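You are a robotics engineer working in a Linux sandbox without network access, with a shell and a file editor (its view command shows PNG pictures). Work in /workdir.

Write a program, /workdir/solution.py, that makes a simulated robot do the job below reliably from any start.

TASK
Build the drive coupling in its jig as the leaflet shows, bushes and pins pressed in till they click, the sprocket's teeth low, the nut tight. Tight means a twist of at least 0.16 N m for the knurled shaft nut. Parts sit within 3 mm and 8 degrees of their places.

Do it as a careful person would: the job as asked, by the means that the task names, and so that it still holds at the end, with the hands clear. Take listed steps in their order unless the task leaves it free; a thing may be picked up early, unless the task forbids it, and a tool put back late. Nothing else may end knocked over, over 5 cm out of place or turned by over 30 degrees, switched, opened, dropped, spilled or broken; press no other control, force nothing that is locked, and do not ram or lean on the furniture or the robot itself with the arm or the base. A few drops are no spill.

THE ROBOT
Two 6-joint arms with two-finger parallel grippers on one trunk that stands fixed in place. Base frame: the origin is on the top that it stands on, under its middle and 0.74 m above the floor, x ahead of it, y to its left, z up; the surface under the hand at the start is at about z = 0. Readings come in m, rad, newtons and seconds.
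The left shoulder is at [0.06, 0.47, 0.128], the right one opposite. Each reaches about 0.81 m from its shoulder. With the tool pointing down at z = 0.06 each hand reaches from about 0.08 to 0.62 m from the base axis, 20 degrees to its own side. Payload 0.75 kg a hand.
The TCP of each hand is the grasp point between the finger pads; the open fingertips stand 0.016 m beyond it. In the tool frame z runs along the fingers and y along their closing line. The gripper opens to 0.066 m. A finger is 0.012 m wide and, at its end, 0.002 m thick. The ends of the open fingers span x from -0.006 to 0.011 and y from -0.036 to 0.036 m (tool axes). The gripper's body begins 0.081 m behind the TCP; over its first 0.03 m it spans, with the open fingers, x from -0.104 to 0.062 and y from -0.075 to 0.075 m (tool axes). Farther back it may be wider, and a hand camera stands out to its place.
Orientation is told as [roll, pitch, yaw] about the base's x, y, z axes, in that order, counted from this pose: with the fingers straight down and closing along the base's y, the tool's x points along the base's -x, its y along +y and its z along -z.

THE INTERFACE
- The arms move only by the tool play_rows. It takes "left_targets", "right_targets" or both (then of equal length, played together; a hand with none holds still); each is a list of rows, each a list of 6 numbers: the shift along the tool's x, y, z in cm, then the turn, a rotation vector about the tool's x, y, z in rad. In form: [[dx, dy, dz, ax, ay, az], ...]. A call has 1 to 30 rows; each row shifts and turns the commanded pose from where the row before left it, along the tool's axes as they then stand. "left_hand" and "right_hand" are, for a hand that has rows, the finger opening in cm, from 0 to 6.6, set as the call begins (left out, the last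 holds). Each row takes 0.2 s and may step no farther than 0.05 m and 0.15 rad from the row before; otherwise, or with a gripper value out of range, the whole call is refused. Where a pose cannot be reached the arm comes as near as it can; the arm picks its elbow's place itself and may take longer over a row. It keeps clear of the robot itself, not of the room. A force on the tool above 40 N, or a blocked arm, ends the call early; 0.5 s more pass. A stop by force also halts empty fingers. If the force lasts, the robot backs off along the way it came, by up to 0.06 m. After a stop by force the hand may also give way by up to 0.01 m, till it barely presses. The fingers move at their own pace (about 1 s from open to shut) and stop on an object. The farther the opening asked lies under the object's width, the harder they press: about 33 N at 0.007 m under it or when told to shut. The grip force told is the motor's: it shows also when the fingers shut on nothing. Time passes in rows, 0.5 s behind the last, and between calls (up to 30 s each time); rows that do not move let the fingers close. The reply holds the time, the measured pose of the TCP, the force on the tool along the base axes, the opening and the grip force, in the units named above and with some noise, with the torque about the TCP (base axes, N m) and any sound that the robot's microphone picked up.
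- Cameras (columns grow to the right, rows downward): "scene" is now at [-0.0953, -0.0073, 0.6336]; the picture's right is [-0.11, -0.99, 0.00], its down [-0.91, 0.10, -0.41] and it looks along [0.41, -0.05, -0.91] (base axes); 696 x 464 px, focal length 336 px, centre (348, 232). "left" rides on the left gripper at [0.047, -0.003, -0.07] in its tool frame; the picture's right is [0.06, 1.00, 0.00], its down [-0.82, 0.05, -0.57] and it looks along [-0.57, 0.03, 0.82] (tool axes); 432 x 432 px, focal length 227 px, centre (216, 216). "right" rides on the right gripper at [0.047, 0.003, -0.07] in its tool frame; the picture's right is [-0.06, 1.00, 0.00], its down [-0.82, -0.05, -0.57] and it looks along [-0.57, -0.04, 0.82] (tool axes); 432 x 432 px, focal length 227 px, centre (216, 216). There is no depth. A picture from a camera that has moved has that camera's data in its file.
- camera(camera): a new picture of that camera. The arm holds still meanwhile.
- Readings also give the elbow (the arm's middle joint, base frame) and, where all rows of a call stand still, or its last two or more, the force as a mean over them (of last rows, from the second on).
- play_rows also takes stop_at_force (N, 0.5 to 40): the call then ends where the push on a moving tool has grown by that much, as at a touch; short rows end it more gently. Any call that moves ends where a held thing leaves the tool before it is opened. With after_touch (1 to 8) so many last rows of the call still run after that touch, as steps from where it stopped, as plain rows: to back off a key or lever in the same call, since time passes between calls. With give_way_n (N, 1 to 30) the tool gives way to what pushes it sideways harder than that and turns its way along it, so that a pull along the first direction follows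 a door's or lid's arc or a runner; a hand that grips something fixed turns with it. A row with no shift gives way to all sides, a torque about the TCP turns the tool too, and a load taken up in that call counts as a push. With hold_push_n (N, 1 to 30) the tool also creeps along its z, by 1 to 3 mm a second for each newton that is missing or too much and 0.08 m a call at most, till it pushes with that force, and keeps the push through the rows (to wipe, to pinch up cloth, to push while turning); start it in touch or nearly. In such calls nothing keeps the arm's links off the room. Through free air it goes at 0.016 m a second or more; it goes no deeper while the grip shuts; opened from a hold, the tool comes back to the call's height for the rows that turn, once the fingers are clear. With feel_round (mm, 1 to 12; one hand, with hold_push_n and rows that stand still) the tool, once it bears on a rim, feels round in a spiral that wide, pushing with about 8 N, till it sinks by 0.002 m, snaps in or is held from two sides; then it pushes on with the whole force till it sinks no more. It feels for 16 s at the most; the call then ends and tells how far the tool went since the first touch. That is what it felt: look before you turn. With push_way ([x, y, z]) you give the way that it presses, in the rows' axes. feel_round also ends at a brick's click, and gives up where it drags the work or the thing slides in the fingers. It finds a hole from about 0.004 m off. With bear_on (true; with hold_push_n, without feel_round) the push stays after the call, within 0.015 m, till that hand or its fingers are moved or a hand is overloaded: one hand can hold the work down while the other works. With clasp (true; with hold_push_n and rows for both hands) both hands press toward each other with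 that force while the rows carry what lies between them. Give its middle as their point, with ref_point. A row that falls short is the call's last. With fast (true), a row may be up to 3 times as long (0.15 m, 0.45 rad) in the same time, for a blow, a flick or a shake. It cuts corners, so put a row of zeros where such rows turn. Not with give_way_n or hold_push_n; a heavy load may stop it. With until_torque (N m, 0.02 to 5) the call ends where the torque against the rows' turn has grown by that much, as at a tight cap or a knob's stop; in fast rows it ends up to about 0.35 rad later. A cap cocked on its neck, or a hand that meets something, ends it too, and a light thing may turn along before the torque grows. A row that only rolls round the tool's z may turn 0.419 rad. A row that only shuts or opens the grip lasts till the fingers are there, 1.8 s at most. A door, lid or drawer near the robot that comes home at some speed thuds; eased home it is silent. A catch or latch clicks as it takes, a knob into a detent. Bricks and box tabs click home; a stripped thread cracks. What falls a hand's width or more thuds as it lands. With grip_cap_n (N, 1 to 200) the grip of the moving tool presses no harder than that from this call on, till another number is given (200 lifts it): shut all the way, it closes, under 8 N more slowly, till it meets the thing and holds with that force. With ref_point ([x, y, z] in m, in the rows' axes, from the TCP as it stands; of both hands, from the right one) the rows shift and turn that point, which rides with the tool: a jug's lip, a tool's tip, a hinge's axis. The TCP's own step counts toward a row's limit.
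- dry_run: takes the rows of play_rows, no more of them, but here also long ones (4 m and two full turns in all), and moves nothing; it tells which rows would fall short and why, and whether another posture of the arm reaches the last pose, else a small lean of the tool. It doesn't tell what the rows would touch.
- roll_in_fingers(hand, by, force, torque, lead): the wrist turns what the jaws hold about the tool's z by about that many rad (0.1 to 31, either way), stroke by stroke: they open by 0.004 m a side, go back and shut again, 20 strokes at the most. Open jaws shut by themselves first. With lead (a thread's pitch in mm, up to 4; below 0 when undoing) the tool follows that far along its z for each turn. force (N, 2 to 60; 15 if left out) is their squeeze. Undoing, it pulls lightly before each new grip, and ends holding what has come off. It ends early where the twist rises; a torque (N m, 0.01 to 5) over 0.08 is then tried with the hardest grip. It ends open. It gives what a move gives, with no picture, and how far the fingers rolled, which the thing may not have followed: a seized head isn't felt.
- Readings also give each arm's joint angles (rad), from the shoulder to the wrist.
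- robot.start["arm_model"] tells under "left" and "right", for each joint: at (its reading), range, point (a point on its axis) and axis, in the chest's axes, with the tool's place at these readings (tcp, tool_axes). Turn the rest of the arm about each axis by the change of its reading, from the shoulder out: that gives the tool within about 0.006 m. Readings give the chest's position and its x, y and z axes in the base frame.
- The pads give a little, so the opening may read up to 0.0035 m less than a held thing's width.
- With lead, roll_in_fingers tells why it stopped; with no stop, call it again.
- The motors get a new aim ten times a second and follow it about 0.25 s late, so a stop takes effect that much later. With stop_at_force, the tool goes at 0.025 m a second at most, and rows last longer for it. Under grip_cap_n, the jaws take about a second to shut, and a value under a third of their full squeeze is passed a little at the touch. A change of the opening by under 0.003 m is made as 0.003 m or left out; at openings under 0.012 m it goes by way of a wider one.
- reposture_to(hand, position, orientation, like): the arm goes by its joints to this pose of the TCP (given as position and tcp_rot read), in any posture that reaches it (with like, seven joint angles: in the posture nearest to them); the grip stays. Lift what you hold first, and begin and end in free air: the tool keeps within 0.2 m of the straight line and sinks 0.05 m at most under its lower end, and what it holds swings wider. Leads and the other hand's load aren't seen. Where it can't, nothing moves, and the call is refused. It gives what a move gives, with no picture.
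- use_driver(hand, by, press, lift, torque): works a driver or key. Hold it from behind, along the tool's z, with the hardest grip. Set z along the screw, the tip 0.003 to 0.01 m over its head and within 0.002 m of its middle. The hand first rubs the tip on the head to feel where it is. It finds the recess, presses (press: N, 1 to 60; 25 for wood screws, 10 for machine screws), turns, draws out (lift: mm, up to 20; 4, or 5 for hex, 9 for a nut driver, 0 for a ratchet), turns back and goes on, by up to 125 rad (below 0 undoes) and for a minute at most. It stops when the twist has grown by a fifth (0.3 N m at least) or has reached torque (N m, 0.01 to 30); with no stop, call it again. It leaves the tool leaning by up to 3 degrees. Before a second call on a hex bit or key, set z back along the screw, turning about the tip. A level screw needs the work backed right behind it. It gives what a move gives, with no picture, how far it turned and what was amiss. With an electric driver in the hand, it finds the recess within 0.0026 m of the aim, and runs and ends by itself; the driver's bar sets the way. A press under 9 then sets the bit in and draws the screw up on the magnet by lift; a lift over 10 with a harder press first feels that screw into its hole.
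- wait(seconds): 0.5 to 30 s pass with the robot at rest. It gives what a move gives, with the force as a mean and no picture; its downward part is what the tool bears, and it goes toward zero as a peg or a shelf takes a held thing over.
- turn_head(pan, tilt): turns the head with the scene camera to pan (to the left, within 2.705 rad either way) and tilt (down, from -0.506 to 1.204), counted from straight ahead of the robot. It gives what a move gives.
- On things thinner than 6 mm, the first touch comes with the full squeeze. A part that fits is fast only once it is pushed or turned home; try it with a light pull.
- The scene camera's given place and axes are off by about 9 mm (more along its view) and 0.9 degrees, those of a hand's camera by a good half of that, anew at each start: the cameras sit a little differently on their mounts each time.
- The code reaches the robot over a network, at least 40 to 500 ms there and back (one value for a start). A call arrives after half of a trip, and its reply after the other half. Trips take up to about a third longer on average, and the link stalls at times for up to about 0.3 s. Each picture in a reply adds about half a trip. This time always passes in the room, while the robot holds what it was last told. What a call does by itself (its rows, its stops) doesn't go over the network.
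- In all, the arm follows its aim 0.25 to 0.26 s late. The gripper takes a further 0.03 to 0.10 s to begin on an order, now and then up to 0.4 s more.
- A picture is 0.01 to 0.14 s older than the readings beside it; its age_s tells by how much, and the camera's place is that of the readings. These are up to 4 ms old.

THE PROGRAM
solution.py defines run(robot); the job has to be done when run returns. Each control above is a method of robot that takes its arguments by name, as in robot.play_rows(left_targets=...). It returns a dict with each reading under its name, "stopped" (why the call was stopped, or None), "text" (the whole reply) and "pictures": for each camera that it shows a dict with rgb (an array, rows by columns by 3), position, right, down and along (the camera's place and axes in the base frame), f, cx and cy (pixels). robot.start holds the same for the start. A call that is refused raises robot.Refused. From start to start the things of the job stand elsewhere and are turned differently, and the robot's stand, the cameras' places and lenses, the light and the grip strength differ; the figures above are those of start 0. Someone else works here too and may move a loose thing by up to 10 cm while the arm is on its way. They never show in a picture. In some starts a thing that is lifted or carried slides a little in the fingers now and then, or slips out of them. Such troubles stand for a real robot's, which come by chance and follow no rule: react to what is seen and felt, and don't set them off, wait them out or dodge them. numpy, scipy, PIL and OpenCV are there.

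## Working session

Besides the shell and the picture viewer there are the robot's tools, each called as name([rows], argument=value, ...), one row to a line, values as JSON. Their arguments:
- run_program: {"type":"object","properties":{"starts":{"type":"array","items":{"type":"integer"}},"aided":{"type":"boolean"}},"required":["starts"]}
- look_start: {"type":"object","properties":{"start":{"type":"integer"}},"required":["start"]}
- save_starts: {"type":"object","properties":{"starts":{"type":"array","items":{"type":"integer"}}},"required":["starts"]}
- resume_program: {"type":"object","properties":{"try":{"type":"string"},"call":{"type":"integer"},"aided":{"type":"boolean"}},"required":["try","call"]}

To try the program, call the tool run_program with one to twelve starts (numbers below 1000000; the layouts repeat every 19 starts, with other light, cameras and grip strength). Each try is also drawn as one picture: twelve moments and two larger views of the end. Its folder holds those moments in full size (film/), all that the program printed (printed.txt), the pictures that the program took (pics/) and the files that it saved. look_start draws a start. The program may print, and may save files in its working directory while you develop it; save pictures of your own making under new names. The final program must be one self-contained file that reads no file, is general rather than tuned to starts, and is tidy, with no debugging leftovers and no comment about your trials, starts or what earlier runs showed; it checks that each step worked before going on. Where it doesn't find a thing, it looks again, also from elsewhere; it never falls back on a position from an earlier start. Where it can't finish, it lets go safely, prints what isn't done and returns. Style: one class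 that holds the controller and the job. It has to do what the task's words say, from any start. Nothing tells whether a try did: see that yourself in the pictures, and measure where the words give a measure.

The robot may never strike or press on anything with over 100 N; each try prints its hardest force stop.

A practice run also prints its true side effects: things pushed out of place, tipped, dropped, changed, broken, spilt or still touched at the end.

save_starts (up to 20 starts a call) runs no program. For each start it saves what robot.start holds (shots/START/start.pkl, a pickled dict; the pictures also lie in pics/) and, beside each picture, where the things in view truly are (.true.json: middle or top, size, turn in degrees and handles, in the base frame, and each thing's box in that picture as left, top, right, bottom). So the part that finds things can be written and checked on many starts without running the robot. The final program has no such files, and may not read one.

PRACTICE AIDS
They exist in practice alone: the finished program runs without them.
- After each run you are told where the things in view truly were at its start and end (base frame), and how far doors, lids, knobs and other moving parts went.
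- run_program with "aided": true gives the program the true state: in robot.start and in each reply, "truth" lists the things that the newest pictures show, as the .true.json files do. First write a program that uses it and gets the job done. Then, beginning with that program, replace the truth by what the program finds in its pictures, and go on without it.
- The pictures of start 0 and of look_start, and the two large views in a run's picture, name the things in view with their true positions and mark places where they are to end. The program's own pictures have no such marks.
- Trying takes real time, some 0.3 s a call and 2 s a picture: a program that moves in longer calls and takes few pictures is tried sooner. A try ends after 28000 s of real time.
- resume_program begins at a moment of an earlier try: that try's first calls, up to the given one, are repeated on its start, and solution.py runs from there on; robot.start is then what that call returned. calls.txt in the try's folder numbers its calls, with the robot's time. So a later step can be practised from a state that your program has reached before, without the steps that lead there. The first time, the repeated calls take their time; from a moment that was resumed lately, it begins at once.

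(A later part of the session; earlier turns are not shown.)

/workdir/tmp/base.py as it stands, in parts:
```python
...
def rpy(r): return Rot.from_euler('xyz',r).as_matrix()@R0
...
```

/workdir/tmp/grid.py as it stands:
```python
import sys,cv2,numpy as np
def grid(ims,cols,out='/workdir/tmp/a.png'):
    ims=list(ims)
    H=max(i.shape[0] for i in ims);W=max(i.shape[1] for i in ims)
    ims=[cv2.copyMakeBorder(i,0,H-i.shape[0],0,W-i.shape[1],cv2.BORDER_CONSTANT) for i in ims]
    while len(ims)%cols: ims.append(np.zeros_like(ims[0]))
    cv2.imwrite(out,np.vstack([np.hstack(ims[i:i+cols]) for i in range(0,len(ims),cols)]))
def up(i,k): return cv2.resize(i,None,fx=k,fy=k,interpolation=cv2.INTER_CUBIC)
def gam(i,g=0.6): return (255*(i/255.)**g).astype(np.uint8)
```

```bash
cd /workdir; head -c 14000 $(ls -d runs/* | tail -1)/printed.txt | cut -c1-260 | grep -v "^right_\|^chest" | head -85; grep real $(ls -d runs/* | tail -1)/printed.txt
```

```text
{'stopped': None, 'text': 'every row is in reach', 'every row is in reach': '', 'pictures': {}}
left hand would fall short: row 1 (row 1: the arm is stretched; short by 0.397 m and 0.0 rad; no clear posture reaches the last pose from here)
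jump right [ 0.2  -0.35  0.25] err [ 1.7  0.4 -2.3] [-0.52  0.57  0.06] None F [4.3, 1.8, 4.0] w 0.066 t 1.5 []
jump left [0.25 0.3  0.25] err [ 0.7 -1.6 -4. ] [ 0.69  0.57 -0.12] None F [4.8, -6.3, 4.3] w 0.066 t 3.3 []
time: 3.3
left_position: [0.2507, 0.2984, 0.246]
left_tcp_rot: [0.012, 0.01, -0.002]
left_wrist_force: [4.8, -6.3, 4.3]
left_wrist_torque: [0.02, 0.07, 0.11]
left_gripper_width: 0.066
left_grasp_force: 0.0
left_joint angles: [0.735, -0.326, 0.0, 1.848, -0.002, 1.635, 0.733]
left_elbow: [0.0299, 0.497, 0.4309]
head pan, tilt: [-0.112, 1.145]
wait left [0.25 0.3  0.25] err [ 0.5 -1.3 -4.5] [ 0.69  0.57 -0.12] None F [4.6, -6.0, 4.2] w 0.066 t 4.9 []
wait left [0.25 0.3  0.25] err [ 0.2 -1.5 -4.4] [ 0.69  0.57 -0.12] None F [3.3, -5.0, 3.1] w 0.066 t 6.5 []
wait left [0.25 0.3  0.25] err [ 0.2 -1.3 -4.6] [ 0.69  0.57 -0.12] None F [2.9, -4.6, 3.6] w 0.066 t 8.1 []
go left [0.25 0.2  0.15] err [ 0.2  2.7 -2.2] [ 0.34  0.11 -0.17] None F [2.2, -0.4, 3.6] w 0.066 t 9.7 []
wait left [0.25 0.2  0.15] err [ 0.5  2.3 -3.3] [ 0.46  0.11 -0.17] None F [-0.2, 0.8, 3.1] w 0.066 t 12.3 []
wait left [0.25 0.2  0.15] err [ 0.2  2.4 -3.6] [ 0.46  0.23 -0.17] None F [1.3, 1.2, 1.5] w 0.066 t 14.9 []
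go left [0.252 0.2   0.15 ] err [-1.8  2.1 -4.3] [ 0.57  0.29 -0.23] None F [-2.4, 1.7, 0.4] w 0.066 t 15.7 []
go left [0.254 0.2   0.15 ] err [-3.9  2.3 -5.8] [ 0.8   0.4  -0.23] None F [-5.0, 4.0, -1.1] w 0.066 t 16.5 []
go left [0.256 0.2   0.15 ] err [-4.1  3.7 -6. ] [ 0.97  0.51 -0.12] None F [-6.2, 5.8, -2.3] w 0.066 t 17.3 []
go left [0.258 0.2   0.15 ] err [-4.9  3.5 -6.9] [ 1.09  0.57 -0.12] None F [-5.5, 5.0, -2.9] w 0.066 t 18.1 []
go left [0.26 0.2  0.15] err [-4.9  3.4 -6.6] [ 1.09  0.57 -0.12] None F [-6.2, 5.5, -3.6] w 0.066 t 18.9 []
go left [0.262 0.2   0.15 ] err [-5.1  3.  -7.3] [ 1.09  0.69 -0.12] None F [-6.4, 5.7, -2.1] w 0.066 t 19.7 []
go left [0.264 0.2   0.15 ] err [-5.2  2.7 -6.9] [ 1.09  0.57 -0.12] None F [-6.0, 6.2, -3.0] w 0.066 t 20.5 []
go left [0.266 0.2   0.15 ] err [-5.1  3.3 -6.6] [ 1.09  0.57 -0.12] None F [-5.6, 6.2, -3.4] w 0.066 t 21.3 []
go left [0.264 0.2   0.15 ] err [-2.8  2.9 -6.5] [ 1.09  0.57 -0.12] None F [-2.9, 2.8, -1.9] w 0.066 t 22.1 []
go left [0.262 0.2   0.15 ] err [-0.7  2.9 -6.4] [ 1.03  0.63 -0.12] None F [0.3, -0.7, -1.3] w 0.066 t 22.9 []
go left [0.26 0.2  0.15] err [ 0.7  2.2 -6.4] [ 1.03  0.63 -0.12] None F [3.6, -3.9, 0.4] w 0.066 t 23.7 []
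go left [0.258 0.2   0.15 ] err [ 0.9  1.2 -6.4] [ 1.09  0.57 -0.12] None F [5.7, -4.7, 1.1] w 0.066 t 24.5 []
go left [0.256 0.2   0.15 ] err [ 0.9  1.2 -6.8] [ 1.09  0.69 -0.12] None F [5.6, -8.0, 1.9] w 0.066 t 25.3 []
go left [0.254 0.2   0.15 ] err [ 1.2  1.2 -7.2] [ 1.09  0.69 -0.18] None F [6.8, -6.8, 1.6] w 0.066 t 26.1 []
go left [0.252 0.2   0.15 ] err [ 1.4  1.  -7.3] [ 1.09  0.57 -0.18] None F [6.8, -7.1, 1.4] w 0.066 t 26.9 []
go left [0.25 0.2  0.15] err [ 1.8  0.8 -7.3] [ 1.09  0.57 -0.18] None F [7.5, -6.8, 1.0] w 0.066 t 27.7 []
go left [0.25  0.202 0.15 ] err [ 0.9 -0.1 -7.5] [ 1.09  0.57 -0.18] None F [5.4, -7.2, 1.2] w 0.066 t 28.5 []
go left [0.25  0.204 0.15 ] err [-0.2 -0.5 -7.7] [ 1.09  0.57 -0.18] None F [6.0, -8.0, 1.7] w 0.066 t 29.3 []
go left [0.25  0.206 0.15 ] err [-1.3 -0.7 -7.5] [ 1.09  0.57 -0.18] None F [4.8, -7.3, 1.8] w 0.066 t 30.1 []
go left [0.25  0.208 0.15 ] err [-0.8 -0.4 -7.2] [ 1.09  0.57 -0.12] None F [4.5, -7.9, 0.8] w 0.066 t 30.9 []
go left [0.25 0.21 0.15] err [-1.1 -1.3 -6.6] [ 1.03  0.57 -0.12] None F [4.3, -7.8, 1.3] w 0.066 t 31.7 []
go left [0.25  0.212 0.15 ] err [-1.2 -0.7 -6.7] [ 1.03  0.57 -0.12] None F [4.8, -7.2, 1.5] w 0.066 t 32.5 []
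go left [0.25  0.214 0.15 ] err [-1.6 -1.7 -6.6] [ 1.03  0.57 -0.12] None F [3.8, -8.5, 1.7] w 0.066 t 33.3 []
go left [0.25  0.216 0.15 ] err [-1.4 -1.8 -5.8] [ 0.92  0.51 -0.12] None F [3.9, -8.1, 0.9] w 0.066 t 34.1 []
go left [0.25  0.214 0.15 ] err [-1.3  0.4 -5.9] [ 0.92  0.51 -0.12] None F [1.6, -1.9, 0.2] w 0.066 t 34.9 []
go left [0.25  0.212 0.15 ] err [-1.3  2.5 -5.8] [ 0.92  0.51 -0.12] None F [-0.5, 1.3, -1.1] w 0.066 t 35.7 []
go left [0.25 0.21 0.15] err [-1.3  4.4 -5.8] [ 0.92  0.51 -0.12] None F [-2.3, 3.9, -1.1] w 0.066 t 36.5 []
go left [0.25  0.208 0.15 ] err [-1.6  5.6 -6.6] [ 1.03  0.57 -0.12] None F [-4.5, 7.3, -2.8] w 0.066 t 37.3 []
go left [0.25  0.206 0.15 ] err [-1.8  5.6 -6.8] [ 1.03  0.57 -0.12] None F [-3.8, 7.4, -2.2] w 0.066 t 38.1 []
go left [0.25  0.204 0.15 ] err [-2.   5.9 -7.3] [ 1.09  0.57 -0.18] None F [-4.3, 6.5, -1.9] w 0.066 t 38.9 []
go left [0.25  0.202 0.15 ] err [-1.   6.  -7.3] [ 1.09  0.57 -0.12] None F [-2.9, 6.7, -2.1] w 0.066 t 39.7 []
go left [0.25 0.2  0.15] err [-0.5  6.2 -6.8] [ 0.97  0.57 -0.06] None F [-3.1, 6.8, -3.0] w 0.066 t 40.5 []
go left [0.25  0.2   0.152] err [-1.7  5.8 -8.2] [ 1.2   0.69 -0.12] None F [-3.3, 5.8, -3.4] w 0.066 t 41.3 []
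go left [0.25  0.2   0.154] err [-1.5  5.2 -8.1] [ 1.2   0.69 -0.12] None F [-4.0, 6.8, -3.8] w 0.066 t 42.1 []
go left [0.25  0.2   0.156] err [-1.5  4.8 -8.6] [ 1.2   0.69 -0.12] None F [-2.1, 6.0, -3.9] w 0.066 t 42.9 []
go left [0.25  0.2   0.158] err [-1.3  4.8 -9.4] [ 1.32  0.8  -0.24] None F [-2.2, 5.8, -2.8] w 0.066 t 43.7 []
go left [0.25 0.2  0.16] err [-1.4  4.9 -9.6] [ 1.43  0.91 -0.24] None F [-2.0, 4.3, -3.9] w 0.066 t 44.5 []
go left [0.25  0.2   0.162] err [-1.3  4.1 -9.6] [ 1.43  0.8  -0.12] None F [-1.1, 3.9, -3.6] w 0.066 t 45.3 []
go left [0.25  0.2   0.164] err [ -1.6   4.  -10.4] [ 1.49  0.92 -0.13] None F [-1.5, 4.4, -5.0] w 0.066 t 46.1 []
go left [0.25  0.2   0.166] err [ -1.5   3.9 -10.9] [ 1.49  0.97 -0.13] None F [-1.5, 3.1, -5.2] w 0.066 t 46.9 []
go left [0.25  0.2   0.164] err [-1.3  3.5 -8.7] [ 1.38  0.92 -0.13] None F [-0.5, 2.3, -3.4] w 0.066 t 47.7 []
go left [0.25  0.2   0.162] err [-0.5  2.1 -6.4] [ 0.98  0.63 -0.23] None F [2.9, -2.0, 0.9] w 0.066 t 48.5 []
go left [0.25 0.2  0.16] err [ 0.   1.6 -4.6] [ 0.8   0.4  -0.12] None F [3.3, -1.6, 2.0] w 0.066 t 49.3 []
go left [0.25  0.2   0.158] err [ 0.8  0.4 -2.6] [ 0.63  0.17 -0.12] None F [1.7, -1.5, 3.5] w 0.066 t 50.1 []
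go left [0.25  0.2   0.156] err [ 0.5  0.8 -2.3] [ 0.63  0.17 -0.17] None F [3.8, -2.8, 2.4] w 0.066 t 50.9 []
go left [0.25  0.2   0.154] err [ 0.4  1.2 -2.5] [ 0.52  0.17 -0.12] None F [2.3, -2.9, 3.4] w 0.066 t 51.7 []
go left [0.25  0.2   0.152] err [ 0.1  1.5 -2.3] [ 0.52  0.17 -0.12] None F [2.4, -3.2, 3.9] w 0.066 t 52.5 []
go left [0.25 0.2  0.15] err [ 0.4  1.2 -1.6] [ 0.29  0.11 -0.11] None F [0.2, -1.6, 3.6] w 0.066 t 53.3 []
real 50.592880725860596
go left [0.2936 0.0103 0.11  ] err [ -1.7   7.9 -10.5] [1.71 1.01 0.87] None F [-4.6, 10.6, -0.2] w 0.066 t 55.3 []
go left [ 0.295  -0.0169  0.1543] err [ -1.9   2.5 -10.8] [ 0.86 -0.05 -1.85] None F [-3.7, 7.8, -0.3] w 0.066 t 57.4 []
go left [ 0.3089 -0.0077  0.11  ] err [-13.5  -2.2  14.5] [-0.1  -4.46 34.96] None F [-3.8, 5.8, 0.7] w 0.066 t 59.0 []
go left [0.3049 0.0069 0.1181] err [-16.   -5.8   6.1] [ 0.6  -4.61 34.41] None F [6.9, -13.3, 1.9] w 0.066 t 61.9 []
go left [ 0.2874 -0.0128  0.1312] err [ -5.  -11.5  12.9] [-0.12 -4.63 34.66] None F [-5.5, 17.7, -5.4] w 0.066 t 63.4 []
go left [ 0.3268 -0.0033  0.1496] err [-38.7 -15.1   1.6] [  9.13  12.19 -95.96] None F [-5.1, 18.0, -4.6] w 0.066 t 65.8 []
go left [0.3136 0.0026 0.1743] err [-23.2 -21.6 -21.4] [ 12.96 -30.62 134.37] None F [-1.4, 8.9, -1.5] w 0.066 t 67.0 []
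go left [ 0.3021 -0.0019  0.1329] err [-11.5 -17.   20.2] [  2.52 -23.04 119.91] None F [-1.9, 8.8, -0.2] w 0.066 t 67.9 []
go left [0.3148 0.0126 0.1266] err [-28.  -30.2  12.5] [  17.33   11.43 -135.55] None F [2.6, -10.2, -1.6] w 0.066 t 69.5 []
go left [ 0.3054 -0.0082  0.1306] err [-17.8  -1.5   6.3] [ -7.86 -38.18 159.55] None F [0.2, -0.1, -3.9] w 0.066 t 71.0 []
go left [0.3038 0.0092 0.129 ] err [-15.4 -20.2  21.8] [ -0.84 -15.09 143.58] None F [-6.2, 15.0, -5.5] w 0.066 t 72.0 []
go left [0.2905 0.0328 0.1413] err [ -3.3 -52.1  18.4] [-21.81  -3.13 172.34] None F [0.0, 0.4, 2.4] w 0.066 t 73.4 []
go left [0.3064 0.0054 0.1227] err [-28.7   5.6   2.7] [-20.65  -6.11 172.25] None F [6.9, -16.9, 2.1] w 0.066 t 76.3 []
go left [ 0.2932 -0.0008  0.1146] err [-4.8 18.4  9.8] [-3.52  2.48 77.74] None F [-0.4, 3.1, -2.4] w 0.066 t 79.7 []
go left [0.2989 0.011  0.11  ] err [-18.3  14.    8.4] [-3.83  2.48 79.69] None F [3.8, -7.8, -0.5] w 0.066 t 83.2 []
go left [0.3049 0.0421 0.1359] err [-56.1  -4.3   9.5] [-3.75  2.83 79.43] None F [3.9, -10.5, 1.3] w 0.066 t 84.6 []
real 50.592880725860596
real 194.42092323303223
```

```bash
cd /workdir; python3 - <<'E'
import pickle,numpy as np
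L=pickle.load(open('runs/005_start0/log.pkl','rb'))
for i,l in enumerate(L):
    r=l[2]
    if l[0]=='play_rows' and i>55:
        h='left' if 'left_targets' in l[1] else 'right'
        ex=[x for x in r['text'].split('\n') if not x.startswith(('left_','right_','chest','head','time')) and 'joints allow' not in x]
        if ex: print(i,h,r[h+'_position'],r[h+'_joint angles'],[e[:260] for e in ex])
E
```

```text
62 left [0.2954, -0.0099, 0.1245] [1.11, 1.025, 0.0, 0.251, 0.012, 2.066, 0.986] ['left hand out of reach, approached as far as the arm can: row 4 (row 4: the arm is stretched; short by 0.003 m and 0.052 rad)']
68 left [0.2881, -0.0184, 0.1512] [1.199, 0.899, 0.0, 0.408, -0.188, 1.948, 3.033] ['left hand out of reach, approached as far as the arm can: row 8 (row 8: joint 6 at its end (1 is at the shoulder); short by 0.002 m and 0.122 rad)']
70 left [0.2904, -0.019, 0.1529] [1.199, 0.962, 0.0, 0.279, -0.206, 2.018, 3.03] ['left hand out of reach, approached as far as the arm can: row 1 (row 1: joint 3, 6 at its end (1 is at the shoulder); short by 0.002 m and 0.07 rad)']
72 left [0.2906, -0.0189, 0.1531] [1.199, 0.965, 0.0, 0.272, -0.206, 2.023, 3.03] ['left hand out of reach, approached as far as the arm can: row 1 (row 1: joint 3, 6 at its end (1 is at the shoulder); short by 0.014 m and 0.105 rad)']
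74 left [0.2868, -0.0176, 0.1391] [1.197, 0.99, 0.0, 0.274, -0.187, 2.037, 2.742] ['left hand out of reach, approached as far as the arm can: row 4 (row 4: the arm is stretched; short by 0.001 m and 0.105 rad)']
76 left [0.2876, -0.0097, 0.1369] [1.196, 0.77, 0.0, 0.702, -0.187, 1.772, 3.04] ['left hand out of reach, approached as far as the arm can: row 4 (row 4: joint 6 at its end (1 is at the shoulder); short by 0.002 m and 0.105 rad)']
78 left [0.2884, -0.011, 0.1508] [1.196, 0.771, 0.0, 0.651, -0.19, 1.803, 3.04] ['left hand out of reach, approached as far as the arm can: row 1 (row 1: joint 6 at its end (1 is at the shoulder); short by 0.004 m and 0.105 rad)']
80 left [0.2872, -0.0193, 0.1597] [1.196, 0.955, 0.0, 0.269, -0.182, 2.028, 2.873] ['left hand out of reach, approached as far as the arm can: row 3 (row 3: the arm is stretched; short by 0.005 m and 0.087 rad)']
84 left [0.2884, 0.0176, 0.1244] [1.15, 0.565, 0.0, 1.094, -0.119, 1.501, 3.044] ['left hand out of reach, approached as far as the arm can: row 13 (row 13: joint 6 at its end (1 is at the shoulder); short by 0.0 m and 0.122 rad)']
109 right [0.2974, -0.0056, 0.1596] [1.094, 0.974, 0.0, 0.23, 0.01, 2.14, 0.382] ['right hand out of reach, approached as far as the arm can: row 12 (row 12: the arm is stretched; short by 0.003 m and 0.105 rad)']
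119 right [0.307, -0.0051, 0.1239] [1.068, 1.014, 0.0, 0.283, 0.044, 2.091, 0.225] ['right hand out of reach, approached as far as the arm can: row 14 (row 14: the arm is stretched; short by 0.003 m and 0.052 rad)']
137 right [0.288, -0.0122, 0.0959] [1.145, 0.456, 0.0, 1.384, -0.101, 1.119, 3.053] ['right hand out of reach, approached as far as the arm can: row 15 (row 15: joint 6 at its end (1 is at the shoulder); short by 0.001 m and 0.052 rad)']
139 right [0.2899, -0.0131, 0.0966] [1.136, 0.452, 0.0, 1.386, -0.091, 1.115, 3.053] ['right hand out of reach, approached as far as the arm can: row 1 (row 1: joint 6 at its end (1 is at the shoulder); short by 0.003 m and 0.105 rad)']
145 right [0.2871, -0.0438, 0.0869] [1.079, 0.251, 0.0, 1.784, 0.01, 0.681, 3.049] ['right hand out of reach, approached as far as the arm can: row 18 (row 18: joint 6 at its end (1 is at the shoulder); short by 0.002 m and 0.122 rad)']
```

```bash
cd /workdir; cat > tmp/kin.py <<'E'
import numpy as np
from scipy.spatial.transform import Rotation as Rot
def rz(a): c,s=np.cos(a),np.sin(a); return np.array([[c,-s,0],[s,c,0],[0,0,1.]])
def ry(a): c,s=np.cos(a),np.sin(a); return np.array([[c,0,s],[0,1.,0],[-s,0,c]])
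def rx(a): c,s=np.cos(a),np.sin(a); return np.array([[1.,0,0],[0,c,-s],[0,s,c]])
UP,BEND,FORE,HAND=0.30586,0.19595,0.3,0.1997
def sh(h): return np.array([0.06,0.47 if h=='left' else -0.47,0.1279])
def sg(h): return np.array([-1,1,1,-1,1,-1.]) if h=='left' else np.ones(6)
def q6(r,h): return np.array(r[h+'_joint angles'])[[0,1,3,4,5,6]]
def fk(h,q):
    q=q*sg(h); A=rz(q[0]); e=sh(h)+A@ry(q[1]+BEND)[:,2]*UP
    F=A@ry(q[1]+q[2]); w=e+F[:,2]*FORE; R=F@rz(q[3])@ry(q[4])@rz(q[5])
    return w+R[:,2]*HAND,R
def ik(h,p,R):
    w=p-R[:,2]*HAND-sh(h); a=np.arctan2(w[1],w[0]); r=np.hypot(w[0],w[1]); d=np.linalg.norm(w)
    c=(d*d-UP*UP-FORE*FORE)/(2*UP*FORE)
    if c>1: return None
    e=np.arccos(c); u=np.arctan2(r,w[2])-np.arctan2(FORE*np.sin(e),UP+FORE*c)
    M=(rz(a)@ry(u+e)).T@R
    return np.array([a,u-BEND,e+BEND,np.arctan2(M[1,2],M[0,2]),np.arccos(M[2,2]),np.arctan2(M[2,1],-M[2,0])])*sg(h)
E
python3 - <<'E'
import pickle,sys,numpy as np
sys.path.insert(0,'/workdir/tmp')
from kin import *; from base import rpy
np.set_printoptions(precision=1,suppress=True,linewidth=200)
L=pickle.load(open('/workdir/runs/005_start0/log.pkl','rb'))
E=[]
for i,l in enumerate(L):
    r=l[2]
    if 'left_position' in r:
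        for h in ('left','right'):
            p,R=fk(h,q6(r,h)); E.append(np.r_[p-r[h+'_position'],Rot.from_matrix(R@rpy(r[h+'_tcp_rot']).T).as_rotvec()])
print(np.mean(E,0)*1e3,np.std(E,0)*1e3)
for i,l in enumerate(L[:61]):
    r=l[2];h='left'
    if 'left_position' in r and i>2:
        qc=ik(h,*l[3][h]); qm=ik(h,np.array(r[h+'_position']),rpy(r[h+'_tcp_rot']))
        print(i,qc*1e3,(qm-qc)*1e3,r[h+'_wrist_force'])
E
```

```text
[ 0.   0.1 -0.   0.3  0.6  0. ] [0.2 0.2 0.3 1.  1.  1.4]
3 [ 729.9 -341.7 1848.5   -0.  1634.8  729.9] [ 4.6 14.6  0.9 -2.2 -0.   2.4] [4.8, -6.3, 4.3]
4 [ 729.9 -341.7 1848.5   -0.  1634.8  729.9] [ 4.2 13.4  3.6 -2.2 -1.5  2. ] [4.6, -6.0, 4.2]
5 [ 729.9 -341.7 1848.5   -0.  1634.8  729.9] [ 5.6 13.1  3.5 -2.2 -1.2  3.4] [3.3, -5.0, 3.1]
6 [ 729.9 -341.7 1848.5   -0.  1634.8  729.9] [ 5.  12.6  4.6 -2.2 -1.8  2.8] [2.9, -4.6, 3.6]
7 [ 957.6  -60.3 1905.4   -0.  1296.5  957.6] [-4.1 -0.8  8.6 -1.9 -1.7 -6.6] [2.2, -0.4, 3.6]
8 [ 957.6  -60.3 1905.4   -0.  1296.5  957.6] [-3.4  2.8  8.2 -3.1 -3.4 -5.6] [-0.2, 0.8, 3.1]
9 [ 957.6  -60.3 1905.4   -0.  1296.5  957.6] [-3.9  3.   9.  -1.4 -3.2 -6.5] [1.3, 1.2, 1.5]
10 [ 952.7  -56.6 1901.2   -0.  1297.1  952.7] [ 1.8  2.2 12.4 -1.8 -3.6 -1.7] [-2.4, 1.7, 0.4]
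11 [ 947.7  -52.9 1896.9   -0.  1297.6  947.7] [ 7.   2.  17.9 -2.5 -4.4  3.7] [-5.0, 4.0, -1.1]
12 [ 942.9  -49.2 1892.6   -0.  1298.2  942.9] [ 5.1  0.5 20.4 -2.7 -1.8  3.8] [-6.2, 5.8, -2.3]
13 [ 938.   -45.5 1888.3   -0.  1298.8  938. ] [ 7.6  1.8 22.1 -3.2 -2.6  6.4] [-5.5, 5.0, -2.9]
14 [ 933.2  -41.7 1883.9   -0.  1299.4  933.2] [ 7.7  1.7 21.1 -3.3 -1.6  6.5] [-6.2, 5.5, -3.6]
15 [ 928.5  -37.9 1879.5   -0.  1300.   928.5] [ 7.9  3.7 21.2 -1.7 -2.5  6.2] [-6.4, 5.7, -2.1]
16 [ 923.7  -34.1 1875.1   -0.  1300.6  923.7] [ 9.6  3.1 20.5 -3.4 -2.4  8.4] [-6.0, 6.2, -3.0]
17 [ 919.1  -30.3 1870.6   -0.  1301.3  919.1] [ 8.2  1.4 21.4 -3.6 -1.6  7.1] [-5.6, 6.2, -3.4]
18 [ 923.7  -34.1 1875.1   -0.  1300.6  923.7] [ 3.5  6.7 14.8 -3.6 -0.3  2.4] [-2.9, 2.8, -1.9]
19 [ 928.5  -37.9 1879.5   -0.  1300.   928.5] [-2.3 10.5 10.1 -2.1  0.4 -3.8] [0.3, -0.7, -1.3]
20 [ 933.2  -41.7 1883.9   -0.  1299.4  933.2] [-4.4 14.9  4.9 -2.1  1.2 -5.9] [3.6, -3.9, 0.4]
21 [ 938.   -45.5 1888.3   -0.  1298.8  938. ] [-2.3 17.9  1.4 -3.4  1.9 -3.5] [5.7, -4.7, 1.1]
22 [ 942.9  -49.2 1892.6   -0.  1298.2  942.9] [-3.4 19.1  1.5 -1.6  1.8 -5. ] [5.6, -8.0, 1.9]
23 [ 947.7  -52.9 1896.9   -0.  1297.6  947.7] [-4.1 20.   1.9 -1.6  0.5 -6.8] [6.8, -6.8, 1.6]
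24 [ 952.7  -56.6 1901.2   -0.  1297.1  952.7] [-3.4 20.3  2.1 -3.1 -1.  -5.6] [6.8, -7.1, 1.4]
25 [ 957.6  -60.3 1905.4   -0.  1296.5  957.6] [-4.1 21.5  0.7 -3.  -0.9 -6.3] [7.5, -6.8, 1.0]
26 [ 954.1  -65.5 1911.3   -0.  1295.8  954.1] [-0.3 22.4  0.4 -3.  -1.6 -2.5] [5.4, -7.2, 1.2]
27 [ 950.5  -70.7 1917.2   -0.  1295.1  950.5] [ 3.2 21.7  2.1 -3.  -2.5  0.9] [6.0, -8.0, 1.7]
28 [ 947.   -75.8 1923.    -0.  1294.4  947. ] [ 6.3 20.   3.5 -3.  -2.2  4.1] [4.8, -7.3, 1.8]
29 [ 943.4  -81.  1928.8   -0.  1293.8  943.4] [ 4.6 19.9  2.7 -3.1 -1.3  3.4] [4.5, -7.9, 0.8]
30 [ 939.7  -86.2 1934.6   -0.  1293.2  939.7] [ 6.7 20.5 -0.  -2.5 -0.   5.3] [4.3, -7.8, 1.3]
31 [ 936.   -91.3 1940.3   -0.  1292.6  936. ] [ 5.9 18.9  2.3 -2.6 -0.7  4.6] [4.8, -7.2, 1.5]
32 [ 932.3  -96.4 1946.    -0.  1292.   932.3] [ 8.8 20.6  0.1 -2.7 -0.3  7.5] [3.8, -8.5, 1.7]
33 [ 928.6 -101.6 1951.6   -0.  1291.5  928.6] [ 8.3 19.1 -0.9 -2.4  0.   6.9] [3.9, -8.1, 0.9]
34 [ 932.3  -96.4 1946.    -0.  1292.   932.3] [ 4.  13.7  5.4 -2.4 -0.9  2.6] [1.6, -1.9, 0.2]
35 [ 936.   -91.3 1940.3   -0.  1292.6  936. ] [ 0.1  8.2 11.1 -2.4 -1.1 -1.3] [-0.5, 1.3, -1.1]
36 [ 939.7  -86.2 1934.6   -0.  1293.2  939.7] [-3.4  3.3 16.6 -2.4 -1.7 -4.8] [-2.3, 3.9, -1.1]
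37 [ 943.4  -81.  1928.8   -0.  1293.8  943.4] [-4.6  1.9 21.  -2.7 -2.4 -5.9] [-4.5, 7.3, -2.8]
38 [ 947.   -75.8 1923.    -0.  1294.4  947. ] [-4.1  1.6 21.9 -2.6 -3.1 -5.4] [-3.8, 7.4, -2.2]
39 [ 950.5  -70.7 1917.2   -0.  1295.1  950.5] [-3.7  1.5 23.9 -3.2 -4.1 -5.9] [-4.3, 6.5, -1.9]
40 [ 954.1  -65.5 1911.3   -0.  1295.8  954.1] [-6.4  3.  22.1 -3.1 -3.9 -7.6] [-2.9, 6.7, -2.1]
41 [ 957.6  -60.3 1905.4   -0.  1296.5  957.6] [-8.6  1.9 21.6 -1.9 -3.8 -9.2] [-3.1, 6.8, -3.0]
42 [ 957.6  -62.1 1900.5   -0.  1303.2  957.6] [-4.5  4.7 23.3 -2.5 -3.9 -5.9] [-3.3, 5.8, -3.4]
43 [ 957.6  -63.8 1895.5   -0.  1309.9  957.6] [-3.9  6.3 21.  -2.5 -3.3 -5.4] [-4.0, 6.8, -3.8]
44 [ 957.6  -65.5 1890.5   -0.  1316.5  957.6] [-3.2  7.6 21.2 -2.5 -4.8 -4.7] [-2.1, 6.0, -3.9]
45 [ 957.6  -67.1 1885.5   -0.  1323.2  957.6] [-4.  10.3 20.9 -2.1 -4.4 -7.6] [-2.2, 5.8, -2.8]
46 [ 957.6  -68.7 1880.4   -0.  1329.8  957.6] [-4.2 11.6 20.1 -1.6 -2.1 -8. ] [-2.0, 4.3, -3.9]
47 [ 957.6  -70.2 1875.3   -0.  1336.5  957.6] [-2.1 13.  18.6 -3.1 -3.  -3.5] [-1.1, 3.9, -3.6]
48 [ 957.6  -71.7 1870.2   -0.  1343.2  957.6] [-1.8 14.4 19.7 -2.1 -3.6 -3.5] [-1.5, 4.4, -5.0]
49 [ 957.6  -73.2 1865.    -0.  1349.8  957.6] [-2.4 15.4 20.2 -1.2 -4.6 -4.3] [-1.5, 3.1, -5.2]
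50 [ 957.6  -71.7 1870.2   -0.  1343.2  957.6] [-2.4 13.8 14.5 -0.9  0.6 -4.4] [-0.5, 2.3, -3.4]
51 [ 957.6  -70.2 1875.3   -0.  1336.5  957.6] [-1.9 11.6  8.9 -0.9 -0.3 -5.8] [2.9, -2.0, 0.9]
52 [ 957.6  -68.7 1880.4   -0.  1329.8  957.6] [-1.4  9.4  5.2 -2.5  0.9 -2.8] [3.3, -1.6, 2.0]
53 [ 957.6  -67.1 1885.5   -0.  1323.2  957.6] [-0.3  9.4 -1.7 -4.   3.  -1.3] [1.7, -1.5, 3.5]
54 [ 957.6  -65.5 1890.5   -0.  1316.5  957.6] [-0.3  7.6 -0.7 -4.   3.8 -2.3] [3.8, -2.8, 2.4]
55 [ 957.6  -63.8 1895.5   -0.  1309.9  957.6] [-1.4  5.5  2.3 -2.9  1.2 -2.7] [2.3, -2.9, 3.4]
56 [ 957.6  -62.1 1900.5   -0.  1303.2  957.6] [-1.2  4.1  3.3 -2.9  1.7 -2.5] [2.4, -3.2, 3.9]
57 [ 957.6  -60.3 1905.4   -0.  1296.5  957.6] [-2.3  2.4  2.8 -1.3  0.  -4. ] [0.2, -1.6, 3.6]
58 [1155.1  418.7 1408.4 -160.8 1073.   825.7] [-3.7  5.3 22.1  2.3  8.7 10. ] [-4.6, 10.6, -0.2]Traceback (most recent call last):
  File "<stdin>", line 17, in <module>
TypeError: unsupported operand type(s) for *: 'NoneType' and 'float'
```

```bash
cd /workdir; python3 -c "
import sys; sys.path.insert(0,'tmp')
from grid import *
d='runs/004_start0/'
def crop(n,cx,cy,s,g=0.7): 
    im=cv2.imread(d+n+'.png')[::-1,::-1]
    return cv2.resize(gam(im[cy-s:cy+s,cx-s:cx+s],g),(400,400),interpolation=cv2.INTER_CUBIC)
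grid([crop('spr',208,255,62,.5),crop('pin',208,245,56,1),crop('nut',216,245,42,1),crop('col',218,250,42),crop('bush',203,200,42,.5),crop('brg',203,205,42,1),crop('low',208,235,105,1),crop('up',212,268,80,1),crop('up2',214,290,96,1),crop('bush2',215,238,36,.5),crop('brg',235,70,70,1),crop('up2',225,235,45,1)],4)
"
```

```text
(no output)
```

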